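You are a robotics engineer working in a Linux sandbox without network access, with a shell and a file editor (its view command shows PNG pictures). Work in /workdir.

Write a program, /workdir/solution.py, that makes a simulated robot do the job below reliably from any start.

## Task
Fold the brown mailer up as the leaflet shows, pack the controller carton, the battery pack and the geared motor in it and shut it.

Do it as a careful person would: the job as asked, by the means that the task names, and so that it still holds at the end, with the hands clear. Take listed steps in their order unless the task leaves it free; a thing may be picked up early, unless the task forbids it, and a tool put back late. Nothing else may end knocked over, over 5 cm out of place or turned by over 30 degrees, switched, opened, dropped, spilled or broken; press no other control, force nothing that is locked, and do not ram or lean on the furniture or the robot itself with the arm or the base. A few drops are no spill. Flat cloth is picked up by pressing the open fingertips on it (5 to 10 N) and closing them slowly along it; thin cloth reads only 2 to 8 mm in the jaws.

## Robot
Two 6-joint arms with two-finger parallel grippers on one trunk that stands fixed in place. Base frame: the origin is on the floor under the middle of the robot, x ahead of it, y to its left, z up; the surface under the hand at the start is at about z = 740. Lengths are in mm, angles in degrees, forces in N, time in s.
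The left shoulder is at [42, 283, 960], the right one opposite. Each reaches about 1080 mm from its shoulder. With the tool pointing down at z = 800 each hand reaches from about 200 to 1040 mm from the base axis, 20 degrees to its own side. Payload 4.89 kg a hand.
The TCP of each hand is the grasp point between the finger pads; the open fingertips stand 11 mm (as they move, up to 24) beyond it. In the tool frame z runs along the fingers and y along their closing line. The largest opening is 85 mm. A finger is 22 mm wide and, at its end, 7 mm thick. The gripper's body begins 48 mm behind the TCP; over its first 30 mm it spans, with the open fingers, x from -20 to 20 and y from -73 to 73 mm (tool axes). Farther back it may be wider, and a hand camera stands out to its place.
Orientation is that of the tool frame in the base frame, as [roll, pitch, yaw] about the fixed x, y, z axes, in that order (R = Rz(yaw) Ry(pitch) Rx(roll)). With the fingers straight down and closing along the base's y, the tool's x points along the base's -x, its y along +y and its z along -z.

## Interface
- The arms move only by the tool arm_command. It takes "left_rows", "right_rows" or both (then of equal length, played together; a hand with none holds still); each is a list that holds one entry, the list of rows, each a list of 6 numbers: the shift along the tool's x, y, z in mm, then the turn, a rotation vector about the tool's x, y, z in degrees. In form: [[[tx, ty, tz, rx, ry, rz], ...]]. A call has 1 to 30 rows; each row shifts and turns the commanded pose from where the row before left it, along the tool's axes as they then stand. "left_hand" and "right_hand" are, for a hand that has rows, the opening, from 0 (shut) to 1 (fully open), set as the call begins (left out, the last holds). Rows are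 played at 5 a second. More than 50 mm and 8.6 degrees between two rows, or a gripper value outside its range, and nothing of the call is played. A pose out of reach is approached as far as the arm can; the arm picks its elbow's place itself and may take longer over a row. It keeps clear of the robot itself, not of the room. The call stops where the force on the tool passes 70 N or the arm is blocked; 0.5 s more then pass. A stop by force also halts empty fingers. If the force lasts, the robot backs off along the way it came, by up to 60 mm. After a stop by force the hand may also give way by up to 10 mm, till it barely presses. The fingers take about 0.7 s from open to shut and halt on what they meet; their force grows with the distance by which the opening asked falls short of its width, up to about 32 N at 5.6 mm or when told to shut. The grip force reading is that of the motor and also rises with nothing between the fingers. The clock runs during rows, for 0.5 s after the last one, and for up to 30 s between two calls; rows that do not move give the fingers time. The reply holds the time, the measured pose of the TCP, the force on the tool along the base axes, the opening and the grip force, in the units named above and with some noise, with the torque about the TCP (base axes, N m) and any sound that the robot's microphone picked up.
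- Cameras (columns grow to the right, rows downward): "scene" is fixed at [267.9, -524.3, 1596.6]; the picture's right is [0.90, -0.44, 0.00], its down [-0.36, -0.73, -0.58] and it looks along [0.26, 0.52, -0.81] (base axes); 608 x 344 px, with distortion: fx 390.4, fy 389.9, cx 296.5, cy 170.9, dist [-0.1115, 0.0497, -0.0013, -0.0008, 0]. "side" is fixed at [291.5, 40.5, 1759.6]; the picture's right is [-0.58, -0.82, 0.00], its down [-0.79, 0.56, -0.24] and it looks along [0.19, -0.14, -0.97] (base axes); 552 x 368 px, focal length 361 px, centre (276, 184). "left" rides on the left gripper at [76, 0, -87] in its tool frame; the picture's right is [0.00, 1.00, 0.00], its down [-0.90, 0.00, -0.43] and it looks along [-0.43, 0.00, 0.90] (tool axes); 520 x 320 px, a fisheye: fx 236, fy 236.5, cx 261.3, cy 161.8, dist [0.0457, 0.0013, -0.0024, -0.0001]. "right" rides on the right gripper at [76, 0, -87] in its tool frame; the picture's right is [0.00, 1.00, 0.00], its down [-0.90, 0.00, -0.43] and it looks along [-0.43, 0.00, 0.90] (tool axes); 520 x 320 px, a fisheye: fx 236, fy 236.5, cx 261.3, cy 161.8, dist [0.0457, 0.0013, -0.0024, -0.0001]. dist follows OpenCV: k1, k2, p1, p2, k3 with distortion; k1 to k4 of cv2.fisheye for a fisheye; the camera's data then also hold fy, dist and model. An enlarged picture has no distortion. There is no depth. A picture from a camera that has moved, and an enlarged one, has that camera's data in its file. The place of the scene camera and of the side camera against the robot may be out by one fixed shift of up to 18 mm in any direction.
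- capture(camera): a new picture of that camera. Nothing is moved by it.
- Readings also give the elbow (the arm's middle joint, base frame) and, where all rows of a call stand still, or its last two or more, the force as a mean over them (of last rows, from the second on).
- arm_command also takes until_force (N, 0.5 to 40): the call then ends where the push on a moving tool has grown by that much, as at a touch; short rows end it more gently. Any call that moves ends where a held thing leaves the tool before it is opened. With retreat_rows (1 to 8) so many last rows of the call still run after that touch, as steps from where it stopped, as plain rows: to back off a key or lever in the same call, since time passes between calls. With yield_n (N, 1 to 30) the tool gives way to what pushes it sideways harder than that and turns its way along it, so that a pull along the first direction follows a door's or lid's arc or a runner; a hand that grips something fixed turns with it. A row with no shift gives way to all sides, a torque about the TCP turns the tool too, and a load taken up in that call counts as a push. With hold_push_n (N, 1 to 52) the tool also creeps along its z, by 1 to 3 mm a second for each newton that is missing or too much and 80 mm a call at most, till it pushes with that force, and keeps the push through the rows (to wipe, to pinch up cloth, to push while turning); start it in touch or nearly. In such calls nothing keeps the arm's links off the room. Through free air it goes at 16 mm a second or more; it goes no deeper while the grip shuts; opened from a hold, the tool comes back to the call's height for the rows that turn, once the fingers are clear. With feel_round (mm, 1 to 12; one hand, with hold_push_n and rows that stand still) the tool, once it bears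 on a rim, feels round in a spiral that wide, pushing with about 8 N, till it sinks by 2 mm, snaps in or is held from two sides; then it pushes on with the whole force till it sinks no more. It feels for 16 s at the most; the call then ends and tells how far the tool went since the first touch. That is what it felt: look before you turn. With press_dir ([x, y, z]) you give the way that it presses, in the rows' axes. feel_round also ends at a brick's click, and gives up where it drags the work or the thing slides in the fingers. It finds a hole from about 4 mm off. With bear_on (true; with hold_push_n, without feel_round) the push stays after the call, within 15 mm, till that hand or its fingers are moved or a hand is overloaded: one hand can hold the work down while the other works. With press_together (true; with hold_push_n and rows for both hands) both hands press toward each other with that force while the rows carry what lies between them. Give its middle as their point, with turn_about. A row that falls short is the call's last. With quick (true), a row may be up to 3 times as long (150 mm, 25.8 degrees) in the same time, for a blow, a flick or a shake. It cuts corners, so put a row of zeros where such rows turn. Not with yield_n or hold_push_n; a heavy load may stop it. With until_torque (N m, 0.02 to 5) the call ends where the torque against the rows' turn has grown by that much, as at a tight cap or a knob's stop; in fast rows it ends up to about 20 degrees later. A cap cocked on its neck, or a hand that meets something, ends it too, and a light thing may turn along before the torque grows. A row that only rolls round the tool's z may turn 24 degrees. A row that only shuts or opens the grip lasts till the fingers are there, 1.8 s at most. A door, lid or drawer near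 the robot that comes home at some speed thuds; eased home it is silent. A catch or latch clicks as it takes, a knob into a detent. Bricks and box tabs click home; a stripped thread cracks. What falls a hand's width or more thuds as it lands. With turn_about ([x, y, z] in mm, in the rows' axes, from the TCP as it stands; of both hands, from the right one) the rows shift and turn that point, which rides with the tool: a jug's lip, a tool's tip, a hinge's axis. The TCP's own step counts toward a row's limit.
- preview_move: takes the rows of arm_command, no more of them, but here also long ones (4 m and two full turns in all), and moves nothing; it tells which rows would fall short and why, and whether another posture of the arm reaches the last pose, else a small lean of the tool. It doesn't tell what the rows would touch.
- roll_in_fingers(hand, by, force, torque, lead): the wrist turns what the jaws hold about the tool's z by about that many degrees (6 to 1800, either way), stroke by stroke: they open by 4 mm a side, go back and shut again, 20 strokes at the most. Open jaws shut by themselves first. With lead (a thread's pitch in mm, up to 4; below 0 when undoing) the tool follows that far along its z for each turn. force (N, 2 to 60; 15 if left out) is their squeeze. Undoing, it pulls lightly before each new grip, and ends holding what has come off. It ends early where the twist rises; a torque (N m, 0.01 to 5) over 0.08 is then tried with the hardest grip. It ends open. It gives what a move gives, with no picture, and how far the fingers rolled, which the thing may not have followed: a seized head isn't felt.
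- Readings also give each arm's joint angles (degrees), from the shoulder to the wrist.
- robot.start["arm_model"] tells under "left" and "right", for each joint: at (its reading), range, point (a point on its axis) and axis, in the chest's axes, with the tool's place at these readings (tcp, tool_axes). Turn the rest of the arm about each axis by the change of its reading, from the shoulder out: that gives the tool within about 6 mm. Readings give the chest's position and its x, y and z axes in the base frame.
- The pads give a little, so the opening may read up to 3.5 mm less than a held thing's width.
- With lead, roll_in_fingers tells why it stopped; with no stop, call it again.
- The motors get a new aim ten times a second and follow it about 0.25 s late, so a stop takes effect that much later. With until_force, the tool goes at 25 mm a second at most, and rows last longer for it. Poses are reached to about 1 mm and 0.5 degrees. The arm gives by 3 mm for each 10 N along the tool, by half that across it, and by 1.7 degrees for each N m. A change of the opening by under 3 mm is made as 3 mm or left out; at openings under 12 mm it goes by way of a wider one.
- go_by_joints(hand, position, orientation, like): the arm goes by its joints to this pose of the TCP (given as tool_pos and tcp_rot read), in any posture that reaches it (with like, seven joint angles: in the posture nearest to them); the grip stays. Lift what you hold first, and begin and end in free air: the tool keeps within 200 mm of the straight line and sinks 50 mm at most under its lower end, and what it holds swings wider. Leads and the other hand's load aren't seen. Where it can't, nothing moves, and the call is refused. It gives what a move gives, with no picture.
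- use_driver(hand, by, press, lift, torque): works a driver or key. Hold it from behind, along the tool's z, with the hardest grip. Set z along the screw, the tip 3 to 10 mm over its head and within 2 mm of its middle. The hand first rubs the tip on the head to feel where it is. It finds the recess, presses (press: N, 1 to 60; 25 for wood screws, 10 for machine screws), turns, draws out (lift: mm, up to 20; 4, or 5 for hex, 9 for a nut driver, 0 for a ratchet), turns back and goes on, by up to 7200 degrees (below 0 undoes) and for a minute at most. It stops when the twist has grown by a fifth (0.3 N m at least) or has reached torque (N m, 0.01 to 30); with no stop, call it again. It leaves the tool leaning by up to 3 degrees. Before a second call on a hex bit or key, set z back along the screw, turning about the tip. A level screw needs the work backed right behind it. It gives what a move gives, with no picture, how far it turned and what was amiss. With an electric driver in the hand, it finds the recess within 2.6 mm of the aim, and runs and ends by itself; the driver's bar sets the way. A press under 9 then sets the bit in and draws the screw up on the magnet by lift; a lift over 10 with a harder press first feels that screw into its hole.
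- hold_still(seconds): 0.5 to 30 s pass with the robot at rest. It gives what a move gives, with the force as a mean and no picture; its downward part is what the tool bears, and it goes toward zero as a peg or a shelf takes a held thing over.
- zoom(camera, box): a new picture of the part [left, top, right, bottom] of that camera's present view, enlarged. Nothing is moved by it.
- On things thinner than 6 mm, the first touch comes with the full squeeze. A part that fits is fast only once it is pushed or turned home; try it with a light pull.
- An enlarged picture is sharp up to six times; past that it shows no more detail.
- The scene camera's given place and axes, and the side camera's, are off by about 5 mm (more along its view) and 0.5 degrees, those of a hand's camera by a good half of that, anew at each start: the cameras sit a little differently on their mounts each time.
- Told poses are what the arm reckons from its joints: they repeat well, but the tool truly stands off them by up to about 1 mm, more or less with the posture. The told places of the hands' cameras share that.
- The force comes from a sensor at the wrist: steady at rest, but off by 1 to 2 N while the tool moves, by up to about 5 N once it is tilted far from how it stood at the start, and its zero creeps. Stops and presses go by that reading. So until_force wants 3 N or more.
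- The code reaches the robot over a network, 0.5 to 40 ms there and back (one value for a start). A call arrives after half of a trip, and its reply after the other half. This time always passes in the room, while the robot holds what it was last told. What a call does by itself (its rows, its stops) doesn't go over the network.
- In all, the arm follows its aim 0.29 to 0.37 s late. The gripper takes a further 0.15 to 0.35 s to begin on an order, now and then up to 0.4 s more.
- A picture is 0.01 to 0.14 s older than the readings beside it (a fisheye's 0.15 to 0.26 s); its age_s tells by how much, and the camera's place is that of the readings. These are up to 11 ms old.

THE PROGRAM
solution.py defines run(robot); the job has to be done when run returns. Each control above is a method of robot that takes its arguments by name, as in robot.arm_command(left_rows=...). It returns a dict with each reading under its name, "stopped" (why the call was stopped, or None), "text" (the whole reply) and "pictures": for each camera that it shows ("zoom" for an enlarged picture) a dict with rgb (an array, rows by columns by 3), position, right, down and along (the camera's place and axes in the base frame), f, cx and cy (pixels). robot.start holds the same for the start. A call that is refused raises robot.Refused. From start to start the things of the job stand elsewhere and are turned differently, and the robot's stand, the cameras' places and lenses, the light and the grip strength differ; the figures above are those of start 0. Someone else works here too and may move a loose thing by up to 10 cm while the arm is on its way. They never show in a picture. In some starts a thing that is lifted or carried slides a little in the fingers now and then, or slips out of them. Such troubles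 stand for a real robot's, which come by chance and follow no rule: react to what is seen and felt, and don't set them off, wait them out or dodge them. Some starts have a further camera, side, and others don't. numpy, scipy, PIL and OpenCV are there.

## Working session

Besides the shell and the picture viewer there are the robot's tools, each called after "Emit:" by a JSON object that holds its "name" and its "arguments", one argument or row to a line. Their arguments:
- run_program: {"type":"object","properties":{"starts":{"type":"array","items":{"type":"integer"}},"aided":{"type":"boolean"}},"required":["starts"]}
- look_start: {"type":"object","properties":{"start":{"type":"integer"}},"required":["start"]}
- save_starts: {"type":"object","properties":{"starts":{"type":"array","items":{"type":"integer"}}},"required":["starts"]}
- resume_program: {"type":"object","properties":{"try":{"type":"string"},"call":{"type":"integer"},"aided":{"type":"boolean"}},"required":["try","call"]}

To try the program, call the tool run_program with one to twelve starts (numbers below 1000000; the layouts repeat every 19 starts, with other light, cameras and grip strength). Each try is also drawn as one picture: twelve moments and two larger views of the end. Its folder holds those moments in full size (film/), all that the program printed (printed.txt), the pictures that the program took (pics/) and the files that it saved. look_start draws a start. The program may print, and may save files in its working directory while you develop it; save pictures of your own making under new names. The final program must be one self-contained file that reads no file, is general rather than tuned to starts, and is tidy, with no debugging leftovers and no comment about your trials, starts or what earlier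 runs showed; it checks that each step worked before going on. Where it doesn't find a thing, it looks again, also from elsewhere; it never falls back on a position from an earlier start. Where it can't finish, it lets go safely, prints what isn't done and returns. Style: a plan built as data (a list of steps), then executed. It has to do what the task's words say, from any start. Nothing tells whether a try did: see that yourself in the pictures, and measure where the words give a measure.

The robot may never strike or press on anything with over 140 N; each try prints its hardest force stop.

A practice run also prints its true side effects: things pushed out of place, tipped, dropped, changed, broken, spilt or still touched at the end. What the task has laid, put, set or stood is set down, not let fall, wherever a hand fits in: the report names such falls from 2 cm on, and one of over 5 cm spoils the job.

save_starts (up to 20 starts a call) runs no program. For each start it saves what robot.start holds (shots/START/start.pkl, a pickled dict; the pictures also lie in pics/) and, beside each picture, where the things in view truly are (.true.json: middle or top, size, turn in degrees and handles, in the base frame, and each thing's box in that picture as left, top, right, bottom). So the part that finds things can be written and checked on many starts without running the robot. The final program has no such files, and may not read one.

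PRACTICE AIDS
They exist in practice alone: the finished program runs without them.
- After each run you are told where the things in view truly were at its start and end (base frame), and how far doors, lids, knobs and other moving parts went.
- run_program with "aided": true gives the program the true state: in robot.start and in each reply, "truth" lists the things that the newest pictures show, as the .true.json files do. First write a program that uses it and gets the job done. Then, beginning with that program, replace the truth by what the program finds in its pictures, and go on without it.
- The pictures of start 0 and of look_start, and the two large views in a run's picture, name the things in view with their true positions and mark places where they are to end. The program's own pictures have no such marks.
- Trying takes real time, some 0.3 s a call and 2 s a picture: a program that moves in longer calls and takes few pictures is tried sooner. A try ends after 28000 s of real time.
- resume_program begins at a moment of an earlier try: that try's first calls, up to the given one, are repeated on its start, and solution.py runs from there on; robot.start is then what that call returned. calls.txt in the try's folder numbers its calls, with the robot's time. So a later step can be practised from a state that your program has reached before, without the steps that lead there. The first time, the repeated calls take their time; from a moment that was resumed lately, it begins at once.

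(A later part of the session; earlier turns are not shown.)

View /workdir/pics/sheet.png

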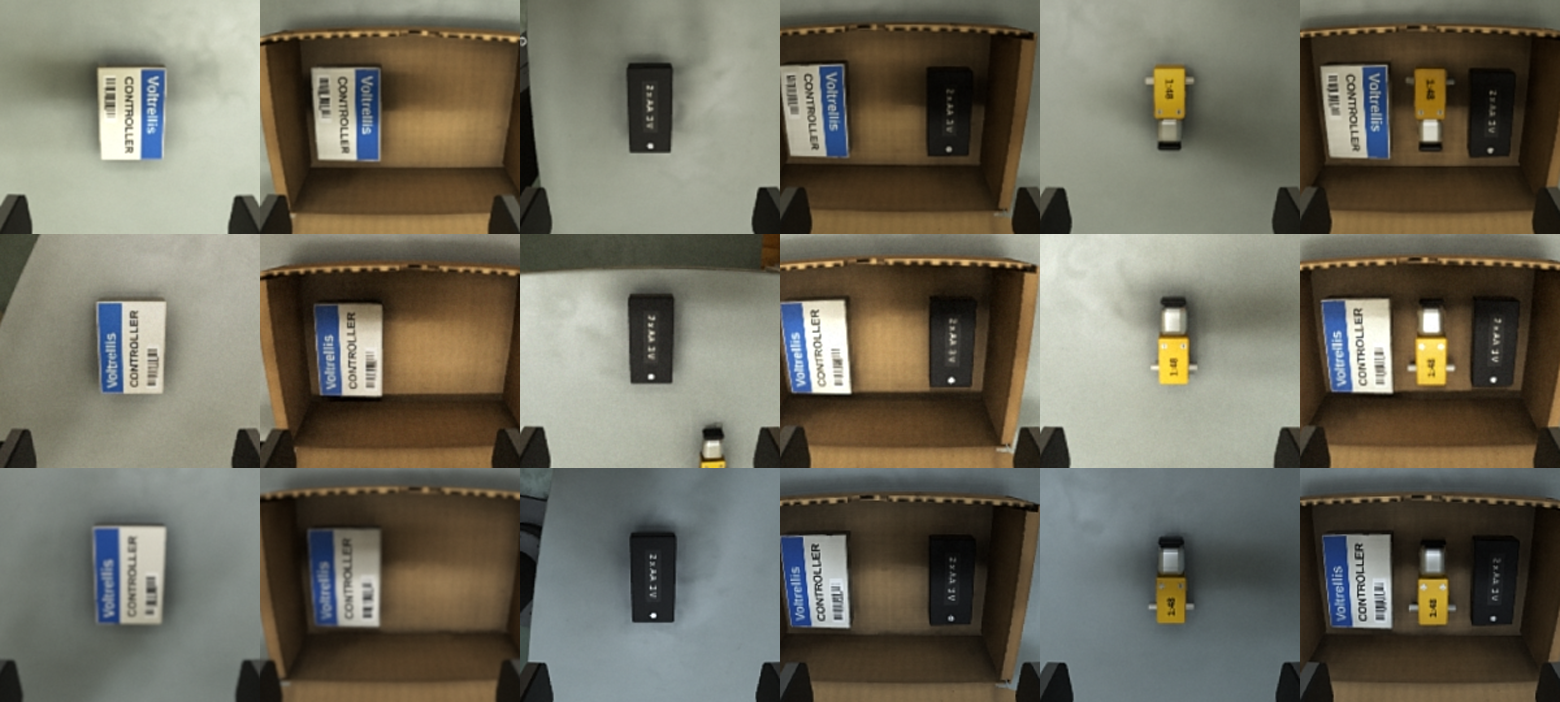

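```bash
cd /workdir && ls && ls src dev && cat src/a_core.py && cat src/b_eyes.py
```

```text
__pycache__
dev
pics
runs
shots
solution.py
src
start0
dev:
D.pkl
build.sh
dry.py
dry2.py
dry3.py
e1.py
e10.py
e11.py
e12.py
e13.py
e14.py
e15.py
e16.py
e17.py
e18.py
e19.py
e2.py
e20.py
e21.py
e22.py
e23.py
e24.py
e25.py
e26.py
e27.py
e28.py
e29.py
e3.py
e30.py
e31.py
e32.py
e33.py
e34.py
e35.py
e4.py
e5.py
e6.py
e7.py
e8.py
e9.py
geo.py
kin.py
lib0.py
lib1.py
looks.py
ortho.py
sheet.py
shim_log.py
shim_resume.py
shim_truth.py
t1.py
t2.py
t3.py
t4.py
t5.py
t6.py
t7.py
x.py

src:
a_core.py
b_eyes.py
c_steps.py
d_job.py
"""Fold the brown mailer, pack the carton, the battery pack and the motor into it, and shut it.

Poses are written in the mailer's frame: the origin is on the table under the middle of its floor,
X points to the lid and Z up. Each hand sees that frame with +Y on its own side, so that every
move is written once for both hands. Lengths are in mm, angles in degrees, forces in N.
"""
import math
import re
from collections import namedtuple
from contextlib import suppress

import cv2
import numpy as np
from scipy.optimize import least_squares
from scipy.spatial.transform import Rotation

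TABLE = 740.0
X, Y, Z = np.eye(3)
TIP = 24.2                                  # shut fingertips beyond the TCP
MID = (0, 0, TIP)
CARD = 2.8


class Trouble(Exception):
    """A step did not go as planned."""


def expect(condition, complaint):
    if not condition:
        raise Trouble(complaint)


# ---------------------------------------------------------------- geometry

def cs(angle):
    return math.cos(math.radians(angle)), math.sin(math.radians(angle))


def rot(axis, angle):
    return Rotation.from_rotvec(np.asarray(axis, float) * math.radians(angle)).as_matrix()


def pose(p, R=np.eye(3)):
    T = np.eye(4)
    T[:3, :3], T[:3, 3] = R, p
    return T


def inv(T):
    return pose(-T[:3, :3].T @ T[:3, 3], T[:3, :3].T)


def apply(T, points):
    return np.asarray(points, float) @ T[:3, :3].T + T[:3, 3]


def hinge(p, axis, angle):
    R = rot(axis, angle)
    return pose(p - R @ p, R)


def on_table(x, y, yaw):
    return pose([x, y, TABLE], rot(Z, yaw))


def flat(T):
    """The x, y and yaw of a frame that lies on the table."""
    return np.array([T[0, 3], T[1, 3], math.degrees(math.atan2(T[1, 0], T[0, 0]))])


def raised(T, dz):
    return pose([0, 0, dz]) @ T


def row_between(A, B):
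    D = inv(A) @ B
    return np.r_[D[:3, 3], Rotation.from_matrix(D[:3, :3]).as_rotvec(degrees=True)]


def subdivide(A, targets, mm, degrees=8):
    """Poses from A through the targets, no two of them more than one row apart."""
    path = []
    for B in targets:
        d = row_between(A, B)
        n = max(1, math.ceil(max(np.linalg.norm(d[:3]) / mm, np.linalg.norm(d[3:]) / degrees)))
        path += [A @ pose(d[:3] * k / n, rot(d[3:], k / n)) for k in range(1, n + 1)]
        A = B
    return path


def tool(yaw=0, lean_x=0, lean_y=0):
    """A tool that points down, turned by yaw, with its wrist leaning toward +X and +Y."""
    return rot(X, -lean_y) @ rot(Y, lean_x) @ rot(Z, yaw) @ np.diag([-1.0, 1, -1])


def tip_length(width):
    return math.sqrt(57.5 ** 2 - (width / 2 - 5.7) ** 2) - 33


def finger(which, width):
    """The inner tip edge of the finger on the tool's +y (1) or -y (-1) side, or their middle (0)."""
    return 0, which * width / 2, tip_length(width)


def tip(p, R, point=MID):
    """The TCP pose that brings a point of the tool to p."""
    return pose(p - R @ point, R)


# ---------------------------------------------------------------- the arms

class Hand:
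    """One hand, moved by poses in its own view of the mailer's frame."""

    def __init__(self, rig, name, side):
        self.rig, self.name, self.side = rig, name, side
        self.mirror = np.diag([1.0, side, 1, 1])
        self.aim = self.measured()

    def reading(self, key):
        return self.rig.reply[f"{self.name}_{key}"]

    def measured(self):
        turn = Rotation.from_euler("xyz", self.reading("tcp_rot"), degrees=True)
        return pose(self.reading("tool_pos"), turn.as_matrix())

    def world(self, T):
        return self.rig.frame @ self.mirror @ T @ self.mirror

    def local(self, T):
        return self.mirror @ inv(self.rig.frame) @ T @ self.mirror

    def beside(self, frame, T):
        """A pose that is written for another frame on the table, in the mailer's frame."""
        return self.local(frame) @ T

    @property
    def other(self):
        return self.rig.hands["left" if self.side < 0 else "right"]

    @property
    def pose(self):
        return self.local(self.measured())

    @property
    def force(self):
        return (self.rig.frame @ self.mirror)[:3, :3].T @ self.reading("force")

    @property
    def width(self):
        return self.reading("gripper_width")

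    def go(self, *targets, grip=None, **options):
        self.rig.move({self: targets}, {self: grip}, **options)

    def grip(self, width, rows=4):
        self.go(*[self.local(self.aim)] * rows, grip=width)

    def relax(self):
        """Stop pressing, without leaving the spot."""
        self.go(self.pose, mm=10)


class Rig:
    """Plays paths on the two arms and keeps track of the poses that they were told."""

    def __init__(self, robot):
        self.robot, self.reply = robot, robot.start
        self.frame = on_table(0, 0, 0)
        self.hands = {name: Hand(self, name, side) for name, side in (("left", 1), ("right", -1))}
        self.clicks = 0

    def wait(self, seconds):
        self.reply = self.robot.hold_still(seconds=seconds)

    def move(self, targets, grips, mm=40, carrying=False, **options):
        paths = {hand: subdivide(hand.aim, [hand.world(T) for T in poses], mm) for hand, poses in targets.items()}
        interruptions = 0
        while any(paths.values()):
            count = min(30, max(map(len, paths.values())))
            self.play({hand: (path + [(path or [hand.aim])[-1]] * count)[:count] for hand, path in paths.items()},
                      grips, options)
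            why = self.reply["stopped"] or ("out of reach" in self.reply["text"] and "a pose is out of reach")
            if why:
                touched = "as much as was asked" in why
                last = {hand: hand.aim for hand in self.hands.values()}
                for hand in self.hands.values() if self.reply["stopped"] and not touched else paths:
                    hand.aim = hand.measured()
                if touched:
                    return
                interruptions += 1
                expect("left the tool" in why and not carrying and interruptions < 6, why)
                # Card that only slid off a finger: go on from the row that was cut short.
                count = int(re.search(r"row (\d+)", why).group(1)) - 1
                paths = {hand: subdivide(hand.aim, paths.get(hand, [])[count:] or [last[hand]], mm) for hand in last}
            else:
                paths = {hand: path[count:] for hand, path in paths.items()}
        self.settle(targets)

    def play(self, paths, grips, options):
        order = dict(options)
        for hand, path in paths.items():
            order[f"{hand.name}_rows"] = [[row_between(A, B).tolist() for A, B in zip([hand.aim] + path, path)]]
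            if grips.get(hand) is not None:
                order[f"{hand.name}_hand"] = min(1.0, float(grips[hand]) / 85)
        self.reply = self.robot.arm_command(**order)
        self.clicks += self.reply["text"].count("click")
        for hand, path in paths.items():
            hand.aim = path[-1]

    def settle(self, hands):
        """An unloaded hand that stays off its aim was given a new aim by the robot: adopt it."""
        def astray(hand):
            return np.linalg.norm(hand.force) < 4.5 and np.linalg.norm((hand.measured() - hand.aim)[:3, 3]) > 4
        if any(map(astray, hands)):
            self.wait(0.5)
            for hand in filter(astray, hands):
                hand.aim = hand.measured()


Part = namedtuple("Part", "name length width y push")
CARTON = Part("controller carton", 74, 50, -15, 10)
BATTERY = Part("battery pack", 68, 33, 25, 25)
MOTOR = Part("geared motor", 66, 22.5, 7.5, None)
PARTS = CARTON, BATTERY, MOTOR
```

```bash
cd /workdir && cat src/c_steps.py
```

```text
# ---------------------------------------------------------------- front and back wall

def too_near(hand, T, distance):
    """Whether a pose is closer than that to the arm's upright first axis."""
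    return math.hypot(T[0, 3] - 60, T[1, 3] - hand.side * 420) < distance


def pinch(hand, what, thickness=CARD):
    hand.grip(0)
    expect(abs(hand.width - thickness) < 0.3 * thickness + 1.2, f"the {what} is not in the jaws")


def front_grip(z, y=45, x=-59):
    return tip((x, y, z), tool(-90, 0, 12))


def take_front_wall(hand, y=45):
    hand.go(front_grip(170, y + 50, -66), front_grip(95, y + 18, -66), grip=44)
    hand.go(front_grip(30, y + 4, -64), front_grip(9, y), mm=20)
    pinch(hand, "front wall")


def leave_front_wall(hand, y=45):
    hand.go(front_grip(8, y), mm=5)
    hand.go(*[front_grip(8, y)] * 3, front_grip(95, y + 18, -63), grip=36)


def lift_flap(hand, crease, out, length, y):
    """Raise a flat flap by the friction of a fingertip on its edge. Returns the felt error in X."""
    edge = (11 * out, 0, TIP)

    def at(r, z):
        return tip((crease + out * r, y, z), tool(-4, -2 * out), edge)

    for _ in range(3):
        hand.go(at(length + 6, 70), grip=0)
        hand.go(at(length + 6, 6), mm=25)
        hand.go(at(length + 4, -1), mm=4)
        idle, r = hand.force[0], length - 2
        for _ in range(5):
            hand.go(at(r, -1), mm=2)
            push = out * (hand.force[0] - idle)
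            if push > 11:
                break
            r -= min(3.5, (13 - push) / 2.5)
        error = out * (apply(hand.pose, edge)[0] - crease) - length
        arc = [(r - error + slack) * np.array(cs(angle)) for angle, slack in ((24, 1), (46, 0.5), (62, 0))]
        hand.go(*[at(error + dx, dz - 1) for dx, dz in arc])
        lifted = out * (hand.force[0] - idle) > 2.2
        hand.go(at(32, length + 6), at(length + 4, length + 4))
        if lifted:
            break
    return out * error


def fold_front_wall(job, _):
    hand = job.hand_at_front()
    if too_near(hand.other, hand.other.world(pose([35, 200, 0])), 330):
        hand = hand.other
    holder, y, near_edge = hand.other, -28, (-11, 0, TIP)

    def on_floor(z, dy=0):
        return tip((35, 30 + dy, z), tool(90, 0, 40), near_edge)

    holder.go(on_floor(170, 90), on_floor(60), grip=0)
    holder.go(on_floor(8), mm=20)
    holder.go(on_floor(-8), mm=4)
    expect(holder.force[2] > 10, "the floor is not under the finger")
    hand.go(tip((-130, 40, 170), tool(-4)))
    error = lift_flap(hand, -59, -1, 64.5, y) if job.folds["front wall"] < 18 else 0

    def at(x, z):
        return tip((x + error, y, z), tool(-4), near_edge)

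    def arc(angle):
        return at(-59 - 45 * cs(angle)[0], 2.5 + 45 * cs(angle)[1])

    hand.go(at(-128, 70), at(-126, 8), at(-116, 12), at(-105, 26), at(-88, 38), at(-72, 43), at(-57, 45),
            *map(arc, (110, 125, 135, 141)))
    job.rig.wait(5)
    hand.go(arc(115), at(-80, 48), at(-100, 90), at(-100, 150))
    holder.go(on_floor(3), on_floor(20), on_floor(170, 90))


def fold_back_wall(job, _):
    """Lift the far end of the blank by the tuck flap and swing it over the back wall's crease."""
    holder, y = job.hand_at_front(), 30
    hand = holder.other
    take_front_wall(holder, y)
    holder.go(front_grip(-1, y), mm=4)
    hand.go(tip((230, 40, 170), tool(-4)))
    if job.folds["tuck flap"] < 18:
        lift_flap(hand, 238.6, 1, 58, -y)

    def scoop(x, z):
        return tip((x, -y, z), tool(-90), finger(1, 64))

    def swing(wall, lid, lean=0):
        x, z = 65 * np.array(cs(wall)) + 114.6 * np.array(cs(wall + lid))
        return tip((59 + x, -y, 1.4 + z), tool(-90, -lean), (0, 0, TIP + 3.1))

    def on_flap(dy, z):
        return tip((-15, 146 + dy, z), tool(-90, 0, 35), (11, 0, tip_length(50)))

    hand.go(scoop(298, 70))
    hand.go(scoop(298, 40), scoop(298, 7), grip=64, mm=20)
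    hand.go(scoop(289, 9), scoop(281, 18), scoop(270, 26), scoop(262, 22))
    hand.go(raised(swing(0, 0), 3), grip=30, mm=6)
    hand.go(swing(0, 0), grip=0)
    pinch(hand, "tuck flap")
    leave_front_wall(holder, y)
    holder.go(on_flap(20, 93), on_flap(5, 33), on_flap(0, 8), grip=50, mm=25)
    holder.go(on_flap(0, -8), mm=4)
    hand.go(swing(0, 12), *[swing(wall, 25) for wall in range(0, 91, 10)])
    hand.go(*[swing(*at) for at in ((100, 25, 8), (110, 25, 16), (120, 22, 24), (128, 20, 30), (134, 18, 33), (139, 17, 35))])
    job.rig.wait(5)
    hand.go(*[swing(*at) for at in ((128, 18, 28), (118, 14, 20), (108, 10, 12), (98, 6, 5), (88, 3), (84, 0))])
    hand.grip(40)
    job.rig.move({hand: [raised(swing(84, 0), 110)], holder: [on_flap(0, 3), on_flap(30, 60)]}, {})


def slide_mailer(job, place):
    hand = job.hand_at_front()
    take_front_wall(hand)
    job.rig.frame = job.places[place]
    hand.go(front_grip(9), mm=20)
    leave_front_wall(hand)


# ---------------------------------------------------------------- ears and side walls

EAR_SWEEPS = (
    (tool(0, -12, 45), ((102, 141), (88, 139), (54, 134), (32, 120), (24, 97), (28.5, 78), (38, 60))),
    (tool(0, 10, 25), ((-92, 130), (-76, 130), (-52, 132), (-31, 122), (-19, 100), (-18.4, 80), (-27.7, 62))))


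def fold_ears(job, hand):
    take_front_wall(hand.other)
    hand.other.go(front_grip(-1), mm=4)
    for lean, sweep in EAR_SWEEPS:
        path = [tip((x, y, 26), lean) for x, y in sweep]
        hand.go(pose([0, 60, 80]) @ path[0], pose([0, 25, 8]) @ path[0], path[0], grip=0)
        hand.go(*path[1:], mm=16)
        job.rig.wait(4)
        hand.go(*path[-2:2:-1], pose([0, 30, 20]) @ path[3], pose([0, 70, 80]) @ path[3], mm=20)
    leave_front_wall(hand.other)


def upper(y, z, lean):
    """The open hand beside the mailer, placed by the tip of its inner, upper finger."""
    return tip((0, y, z), tool(0, -4, lean), finger(-1, 55))


def lower(y, z, lean=0, width=55):
    return tip((0, y, z), tool(0, -4, lean), finger(1, width))


RAISE_SIDE = [upper(*at) for at in ((173, 88, 40), (153, 100, 42), (131, 109, 44), (111, 112, 46), (92, 112, 48), (66, 102, 50))]


def get_under_side(job, hand, hold):
    """The other hand rolls the mailer, so that the side flap leaves the table and a finger fits under it."""
    def rolled(*angles):
        return [hinge(np.array([0, 94.0, 0]), X, -angle) @ hold for angle in angles]

    hand.go(upper(232, 130, 28), upper(232, 88, 28), grip=55)
    hand.other.go(*rolled(0, 7, 14, 20))
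    hand.go(upper(215, 88, 30), upper(203, 100, 33), mm=10)
    job.rig.move({hand.other: rolled(15, 10, 5, 0),
                  hand: [upper(195, 103, 35), upper(189, 101, 37), upper(181, 95, 38), RAISE_SIDE[0]]}, {})
    hand.other.go(raised(hold, -9), mm=4)


def crease_side(job, hand):
    take_front_wall(hand.other)
    get_under_side(job, hand, front_grip(9))
    hand.go(*RAISE_SIDE[1:5])
    job.rig.wait(2)
    hand.go(*RAISE_SIDE[3::-1], upper(200, 80, 36), upper(220, 150, 25))
    leave_front_wall(hand.other)


def wrap_side(job, hand):
    """Roll the raised flap over the ears, squeeze it double and draw its tabs down into the slots."""
    def squeeze(z):
        return lower(94.6, z, 0, 9.5)

    hand.go(*RAISE_SIDE[1:])
    expect(np.linalg.norm(hand.other.force[:2]) < 14 and hand.width < 60, "the side flap does not rise freely")
    hand.go(*[lower(95.4, 50, lean) for lean in (46, 40, 33, 26, 19, 12, 6, 0)])
    for width, z in ((44, 38), (32, 26), (26, 17)):
        hand.go(*[lower(95.2, z, 0, width)] * 2, grip=width)
    for _ in range(3):
        clicks = job.rig.clicks
        for _ in range(6):
            hand.go(*[squeeze(16)] * 6, grip=0)
            if hand.width < 11:
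                break
        expect(6 < hand.width < 11, "the side wall does not close over the ears")
        top = hand.pose[2, 3]
        for z in (2, -2, -5, -8):
            hand.go(squeeze(z), mm=5)
            if job.rig.clicks > clicks or hand.pose[2, 3] < top - 4:
                break
        hand.relax()
        hand.grip(30)
        hand.go(squeeze(92))
        if side_is_seated(hand):
            return
        hand.go(lower(103, 100, 0, 30), grip=30)
        hand.go(lower(103, 38, 0, 30), mm=20)
    raise Trouble("the side wall's tabs do not catch")


def side_is_seated(hand):
    """Press on the side wall: it stands 3 mm too high while its tabs rest on the floor."""
    def at(z):
        return tip((0, 88, z), tool(0, -4))

    hand.go(at(90), at(90), at(75), grip=0)
    hand.go(at(57), mm=3)
    height = apply(hand.pose, MID)[2]
    hand.go(at(70), at(100))
    return 64 < height < 68


def lean_lid_back(job, hand):
    def at(angle):
        return tip((46 + 100 * cs(angle)[1], -15, 66 + 100 * cs(angle)[0]), tool(0, -10, 30))

    hand.go(tip((-15, 90, 180), tool(-30, -10, 20)), at(-30), grip=0)
    hand.go(*map(at, (-15, 0, 15, 30, 42, 52)))
    job.rig.wait(2)
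    hand.go(*map(at, (35, 15, -5, -25)))


def lock_first_side(job, hand):
    """The other hand holds front and back wall upright by their far ears while this side is wrapped."""
    holder = hand.other

    def ear_tips(z):
        return tip((0, 90.5, z), tool(0, -3), (0, 0, TIP - 15))

    def on_ears(x, z, width):
        return tip((x, 90, z), tool(-90), finger(0, width))

    def on_floor(z, y=0):
        return tip((-18, y, z), tool(-44, 3, 27.5), (11, 7, TIP))

    holder.go(tip((-30, 130, 190), tool(-45, -7)), ear_tips(110), grip=30)
    hand.go(on_ears(-25, 180, 76), on_ears(-20, 140, 76), on_ears(0, 100, 76), on_ears(4, 74, 76), grip=76)
    hand.go(on_ears(4, 63, 76), mm=4)
    hand.go(*[on_ears(2, 60, 54)] * 2, grip=54)
    hand.go(*[on_ears(0, 53, 36)] * 2, grip=36)
    holder.go(ear_tips(35), mm=25)
    pinch(holder, "pair of ears", 2 * CARD)
    hand.go(on_ears(0, 75, 36), on_ears(-25, 140, 36))
    holder.go(ear_tips(19), mm=4)
    lean_lid_back(job, hand)

    # The walls now lean in. Pulling the ears up by a few millimetres opens them for the inner wall.
    hand.go(on_floor(110, 45), on_floor(40, 12), on_floor(10), mm=25)
    hand.go(on_floor(-21), mm=4)
    holder.relax()
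    bottom = holder.pose[2, 3]
    for _ in range(12):
        missing = bottom + 6.3 - holder.pose[2, 3]
        if missing < 0.3:
            break
        holder.go(raised(holder.local(holder.aim), min(4, 1.2 * missing)), mm=4)
    holder.go(raised(holder.pose, -1), mm=4)
    hand.go(on_floor(10), on_floor(40, 12), on_floor(110, 45), tip((-10, 200, 170), tool(0, -4, 25)), mm=25)

    hand.go(upper(240, 120, 36), upper(235, 66, 42), grip=55)
    hand.go(upper(196, 58, 42), upper(182, 72, 41), RAISE_SIDE[0], mm=15)
    wrap_side(job, hand)
    holder.grip(30)
    holder.go(ear_tips(125))


def lock_second_side(job, hand):
    holder = hand.other

    def on_wall(z):
        return tip((0, 90, z), tool(0, -4))

    holder.go(tip((-20, 130, 190), tool(-30, -4)), on_wall(100), on_wall(70), on_wall(32), grip=36)
    pinch(holder, "locked side wall", 9.5)
    get_under_side(job, hand, on_wall(32))
    wrap_side(job, hand)
    holder.relax()
    holder.grip(36)
    holder.go(on_wall(110))


# ---------------------------------------------------------------- the parts

def over(hand, frame, z, width):
    return hand.beside(frame, tip((0, 0, z), tool(), finger(0, width)))


def round_the_lid(p, z, width):
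    """Waypoints from a point on the table to the side of the mailer, clear of its lid and wings."""
    y = math.copysign(max(240, abs(p[1])), p[1])
    return [tip((x, y, z), tool(), finger(0, width)) for x in (p[0], -10)] if p[0] > 20 and abs(p[1]) > 60 else []


def pick(job, part):
    """Take a part across its short side, after a close look. Returns the hand that has it."""
    hand = job.hand_for(part)
    for _ in range(3):
        aimed = job.parts[part]
        hand.go(over(hand, aimed, 270, 85), over(hand, aimed, 135, 85), grip=85)
        found = job.see_part(part, hand)
        if np.linalg.norm((found - aimed)[:2, 3]) < 30:
            break
    hand.go(over(hand, found, 90, part.width), over(hand, found, 32, part.width), grip=min(85, part.width + 34))
    hand.go(over(hand, found, 5, part.width), mm=5, until_force=8)
    expect(hand.pose[2, 3] < tip_length(part.width) + 9, f"a finger has come down on the {part.name}")
    hand.grip(0, 5)
    expect(abs(hand.width - part.width) < 4.5, f"the {part.name} is not in the jaws")
    job.carried = hand, part
    carry(job, over(hand, found, 35, part.width))
    return hand


def carry(job, *path):
    hand, part = job.carried
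    for target in path:
        hand.go(target, carrying=True)
        expect(hand.width > part.width - 6, f"the {part.name} has slipped out")


def set_down(job):
    hand, part = job.carried
    hand.go(raised(hand.pose, tip_length(part.width) + 2 - hand.pose[2, 3]), mm=3, until_force=5)
    hand.grip(part.width + 9, 3)
    job.carried = None
    hand.go(raised(hand.pose, 30))


def make_room(job, _):
    """Lay aside the parts that the mailer would meet on its way to the workplace."""
    for part in PARTS:
        if job.in_the_way(job.parts[part]):
            spot = job.free_spot(part)
            hand = pick(job, part)
            carry(job, over(hand, spot, 35, part.width), over(hand, spot, 12, part.width))
            set_down(job)
            job.parts[part] = spot
            hand.go(over(hand, spot, 270, 85))
            job.stand_back()


def pack(job, part):
    """Set a part down near the middle, where the gripper has room, and push it over to its place."""
    hand = pick(job, part)
    start, y = hand.pose[:3, 3], hand.side * part.y

    def at(y, z, width=part.width):
        return tip((4, y, z), tool(), finger(0, width))

    if abs(start[1]) > 100:
        side = math.copysign(165, start[1])
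        carry(job, *round_the_lid(start, 35, part.width), at(side, 35), at(side, 92))
    else:
        carry(job, raised(hand.pose, 57))
    carry(job, at(y, 92), at(y, 16))
    set_down(job)
    if part.push:
        away = math.copysign(1, y)
        behind = y - away * (part.width / 2 + 18)
        hand.go(*[at(behind, 35, 0)] * 4, at(behind, 9, 0), grip=0)
        hand.go(at(away * part.push, 9, 0), mm=6)
        hand.go(at(away * (part.push - 8), 12, 0), at(behind, 60, 0))
    hand.go(at(y, 135, 85))
    hand.grip(85)
    job.see_part(part, hand)
    hand.go(at(y, 260, 85))
    expect(job.is_packed(part), f"the {part.name} is not in the mailer")


# ---------------------------------------------------------------- wings, tuck flap and lid

NOSE = np.array([(x, side * y, z) for x in (-11, 11) for side in (-1, 1) for y, z in ((7, 0), (12.5, -8))])


def on_lid(opening, along, y=0, inward=0):
    """A point of the lid, which stands open by that angle."""
    c, s = cs(opening)
    return np.array([60.3 - along * c - inward * s, y, 66.4 + along * s - inward * c])


def lid_grip(opening, along=104.6, bend=0):
    """The pose that pinches the lid's end or, farther along, the bent tuck flap."""
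    beyond = max(0, along - 114.6)
    p = on_lid(opening, along - beyond + beyond * cs(bend)[0], 40, beyond * cs(bend)[1])
    return tip(p, tool(-90, opening - 90 - bend))


def take_lid(job, hand):
    opening = job.lid_opening
    hand.go(pose([0, 100, 0]) @ lid_grip(opening, 135), grip=80)
    hand.go(lid_grip(opening, 135), lid_grip(opening), mm=25)
    pinch(hand, "lid")
    return opening


def fold_wing(job, hand):
    holder = hand.other

    def on_wing(angle, gap=0, higher=0):
        c, s = cs(angle)
        normal = on_lid(88, 0, s, -c) - on_lid(88, 0)
        R = tool(0, np.interp(angle, [0, 60, 150], [12, 5, -16]), 28)
        reach = gap + 1.4 - (NOSE @ R.T @ normal).min()
        return tip(on_lid(88, 76 + higher, 82 + 38 * c, 38 * s) + reach * normal, R)

    opening = take_lid(job, holder)
    holder.go(*map(lid_grip, np.linspace(opening, 88, 5)), lid_grip(88, 101))
    hand.go(tip((60, 240, 200), tool(0, 5, 28)), on_wing(0, 22, 70), on_wing(0, 22), grip=0)
    hand.go(*map(on_wing, (*range(0, 136, 15), 146, 155)))
    job.rig.wait(4)
    hand.go(*map(on_wing, (140, 120, 100, 85, 70)), on_wing(70, 50, 20), tip((0, 240, 200), tool(0, 0, 20)))
    holder.go(*map(lid_grip, np.linspace(88, 108, 4)))
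    holder.go(*[lid_grip(108)] * 3, lid_grip(108, 135), pose([0, 100, 0]) @ lid_grip(108, 135), grip=60)


def on_rim(z, dy=0):
    return tip((-25, 88.5 + dy, z), tool(-90, 0, 20), (-11, 0, TIP))


def hold_rim(hand):
    hand.go(on_rim(150, 30), on_rim(78), grip=0)
    hand.go(on_rim(60), mm=4)
    expect(hand.force[2] > 10, "the side wall is not under the finger")


def leave_rim(hand):
    hand.go(on_rim(75), on_rim(150, 30))


def fold_tuck_flap(job, hand):
    opening = take_lid(job, hand)
    hand.go(*map(lid_grip, np.linspace(opening, 103, 3)))
    hold_rim(hand.other)
    hand.go(*[lid_grip(103)] * 3, lid_grip(103, 134), grip=16)
    pinch(hand, "tuck flap")
    hand.go(*[lid_grip(103 + 30 * k, 134, 105 * k) for k in np.linspace(0, 1, 10)])
    hand.go(*[lid_grip(110 + 23 * k, 134, 52 + 53 * k) for k in np.linspace(1, 0, 5)])
    hand.go(*[lid_grip(110, 134, 52)] * 3, lid_grip(110, 200, 52), grip=30)
    leave_rim(hand.other)


def shut_lid(job, hand):
    """One finger pushes the lid down while the other steers the tuck flap in behind the front wall."""
    def heel(opening, from_end, lean, width, gap=0):
        return tip(on_lid(opening, 114.6 - from_end, 15, -1.4 - gap), tool(-90, lean), finger(1, width))

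    def straddle(opening, bend, from_end, down_flap):
        c, s = cs(bend)
        back = on_lid(opening, 114.6 - from_end, 15, -1.4)
        front = on_lid(opening, 114.6 + down_flap * c + 1.4 * s, 15, down_flap * s - 1.4 * c)
        width = np.linalg.norm(back - front)
        lean = math.degrees(math.atan2(front[2] - back[2], back[0] - front[0]))
        hand.go(*[tip((back + front) / 2, tool(-90, lean), finger(0, width))] * 2, grip=width)
        expect(np.linalg.norm(hand.force) < 15, "the lid jams")

    hold_rim(hand.other)
    start = max(job.lid_opening, 60)
    hand.go(raised(heel(start, 15, 12, 85, 20), 100), heel(start, 15, 20, 85, 20), grip=85)
    pushes = ((105, 20, 20), (95, 25, 20), (85, 25, 20), (76, 25, 20), (70, 25, 20), (65, 25, 20), (58, 26, 23), (52, 28, 26), (46, 30, 28))
    hand.go(*[heel(*push, 85) for push in pushes if push[0] < start])
    hand.go(*[heel(46, 30, 28, 64)] * 2, grip=64)
    for stage in ((46, 62, 36, 36), (46, 80, 40, 33), (45, 97, 40, 31), *[(opening, 112, 40, 30) for opening in (43, 34, 28, 23)]):
        straddle(*stage)
    hand.go(*[heel(22, 40, -12, 60)] * 2, grip=60)
    for opening, lean in ((14, -6), (7, 0)):
        hand.go(heel(opening, 36, lean, 60))
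        expect(np.linalg.norm(hand.force) < 15, "the lid jams")
    hand.go(heel(-3, 36, 4, 60), mm=4)
    job.rig.wait(3)
    hand.go(raised(hand.pose, 80))
    leave_rim(hand.other)
```

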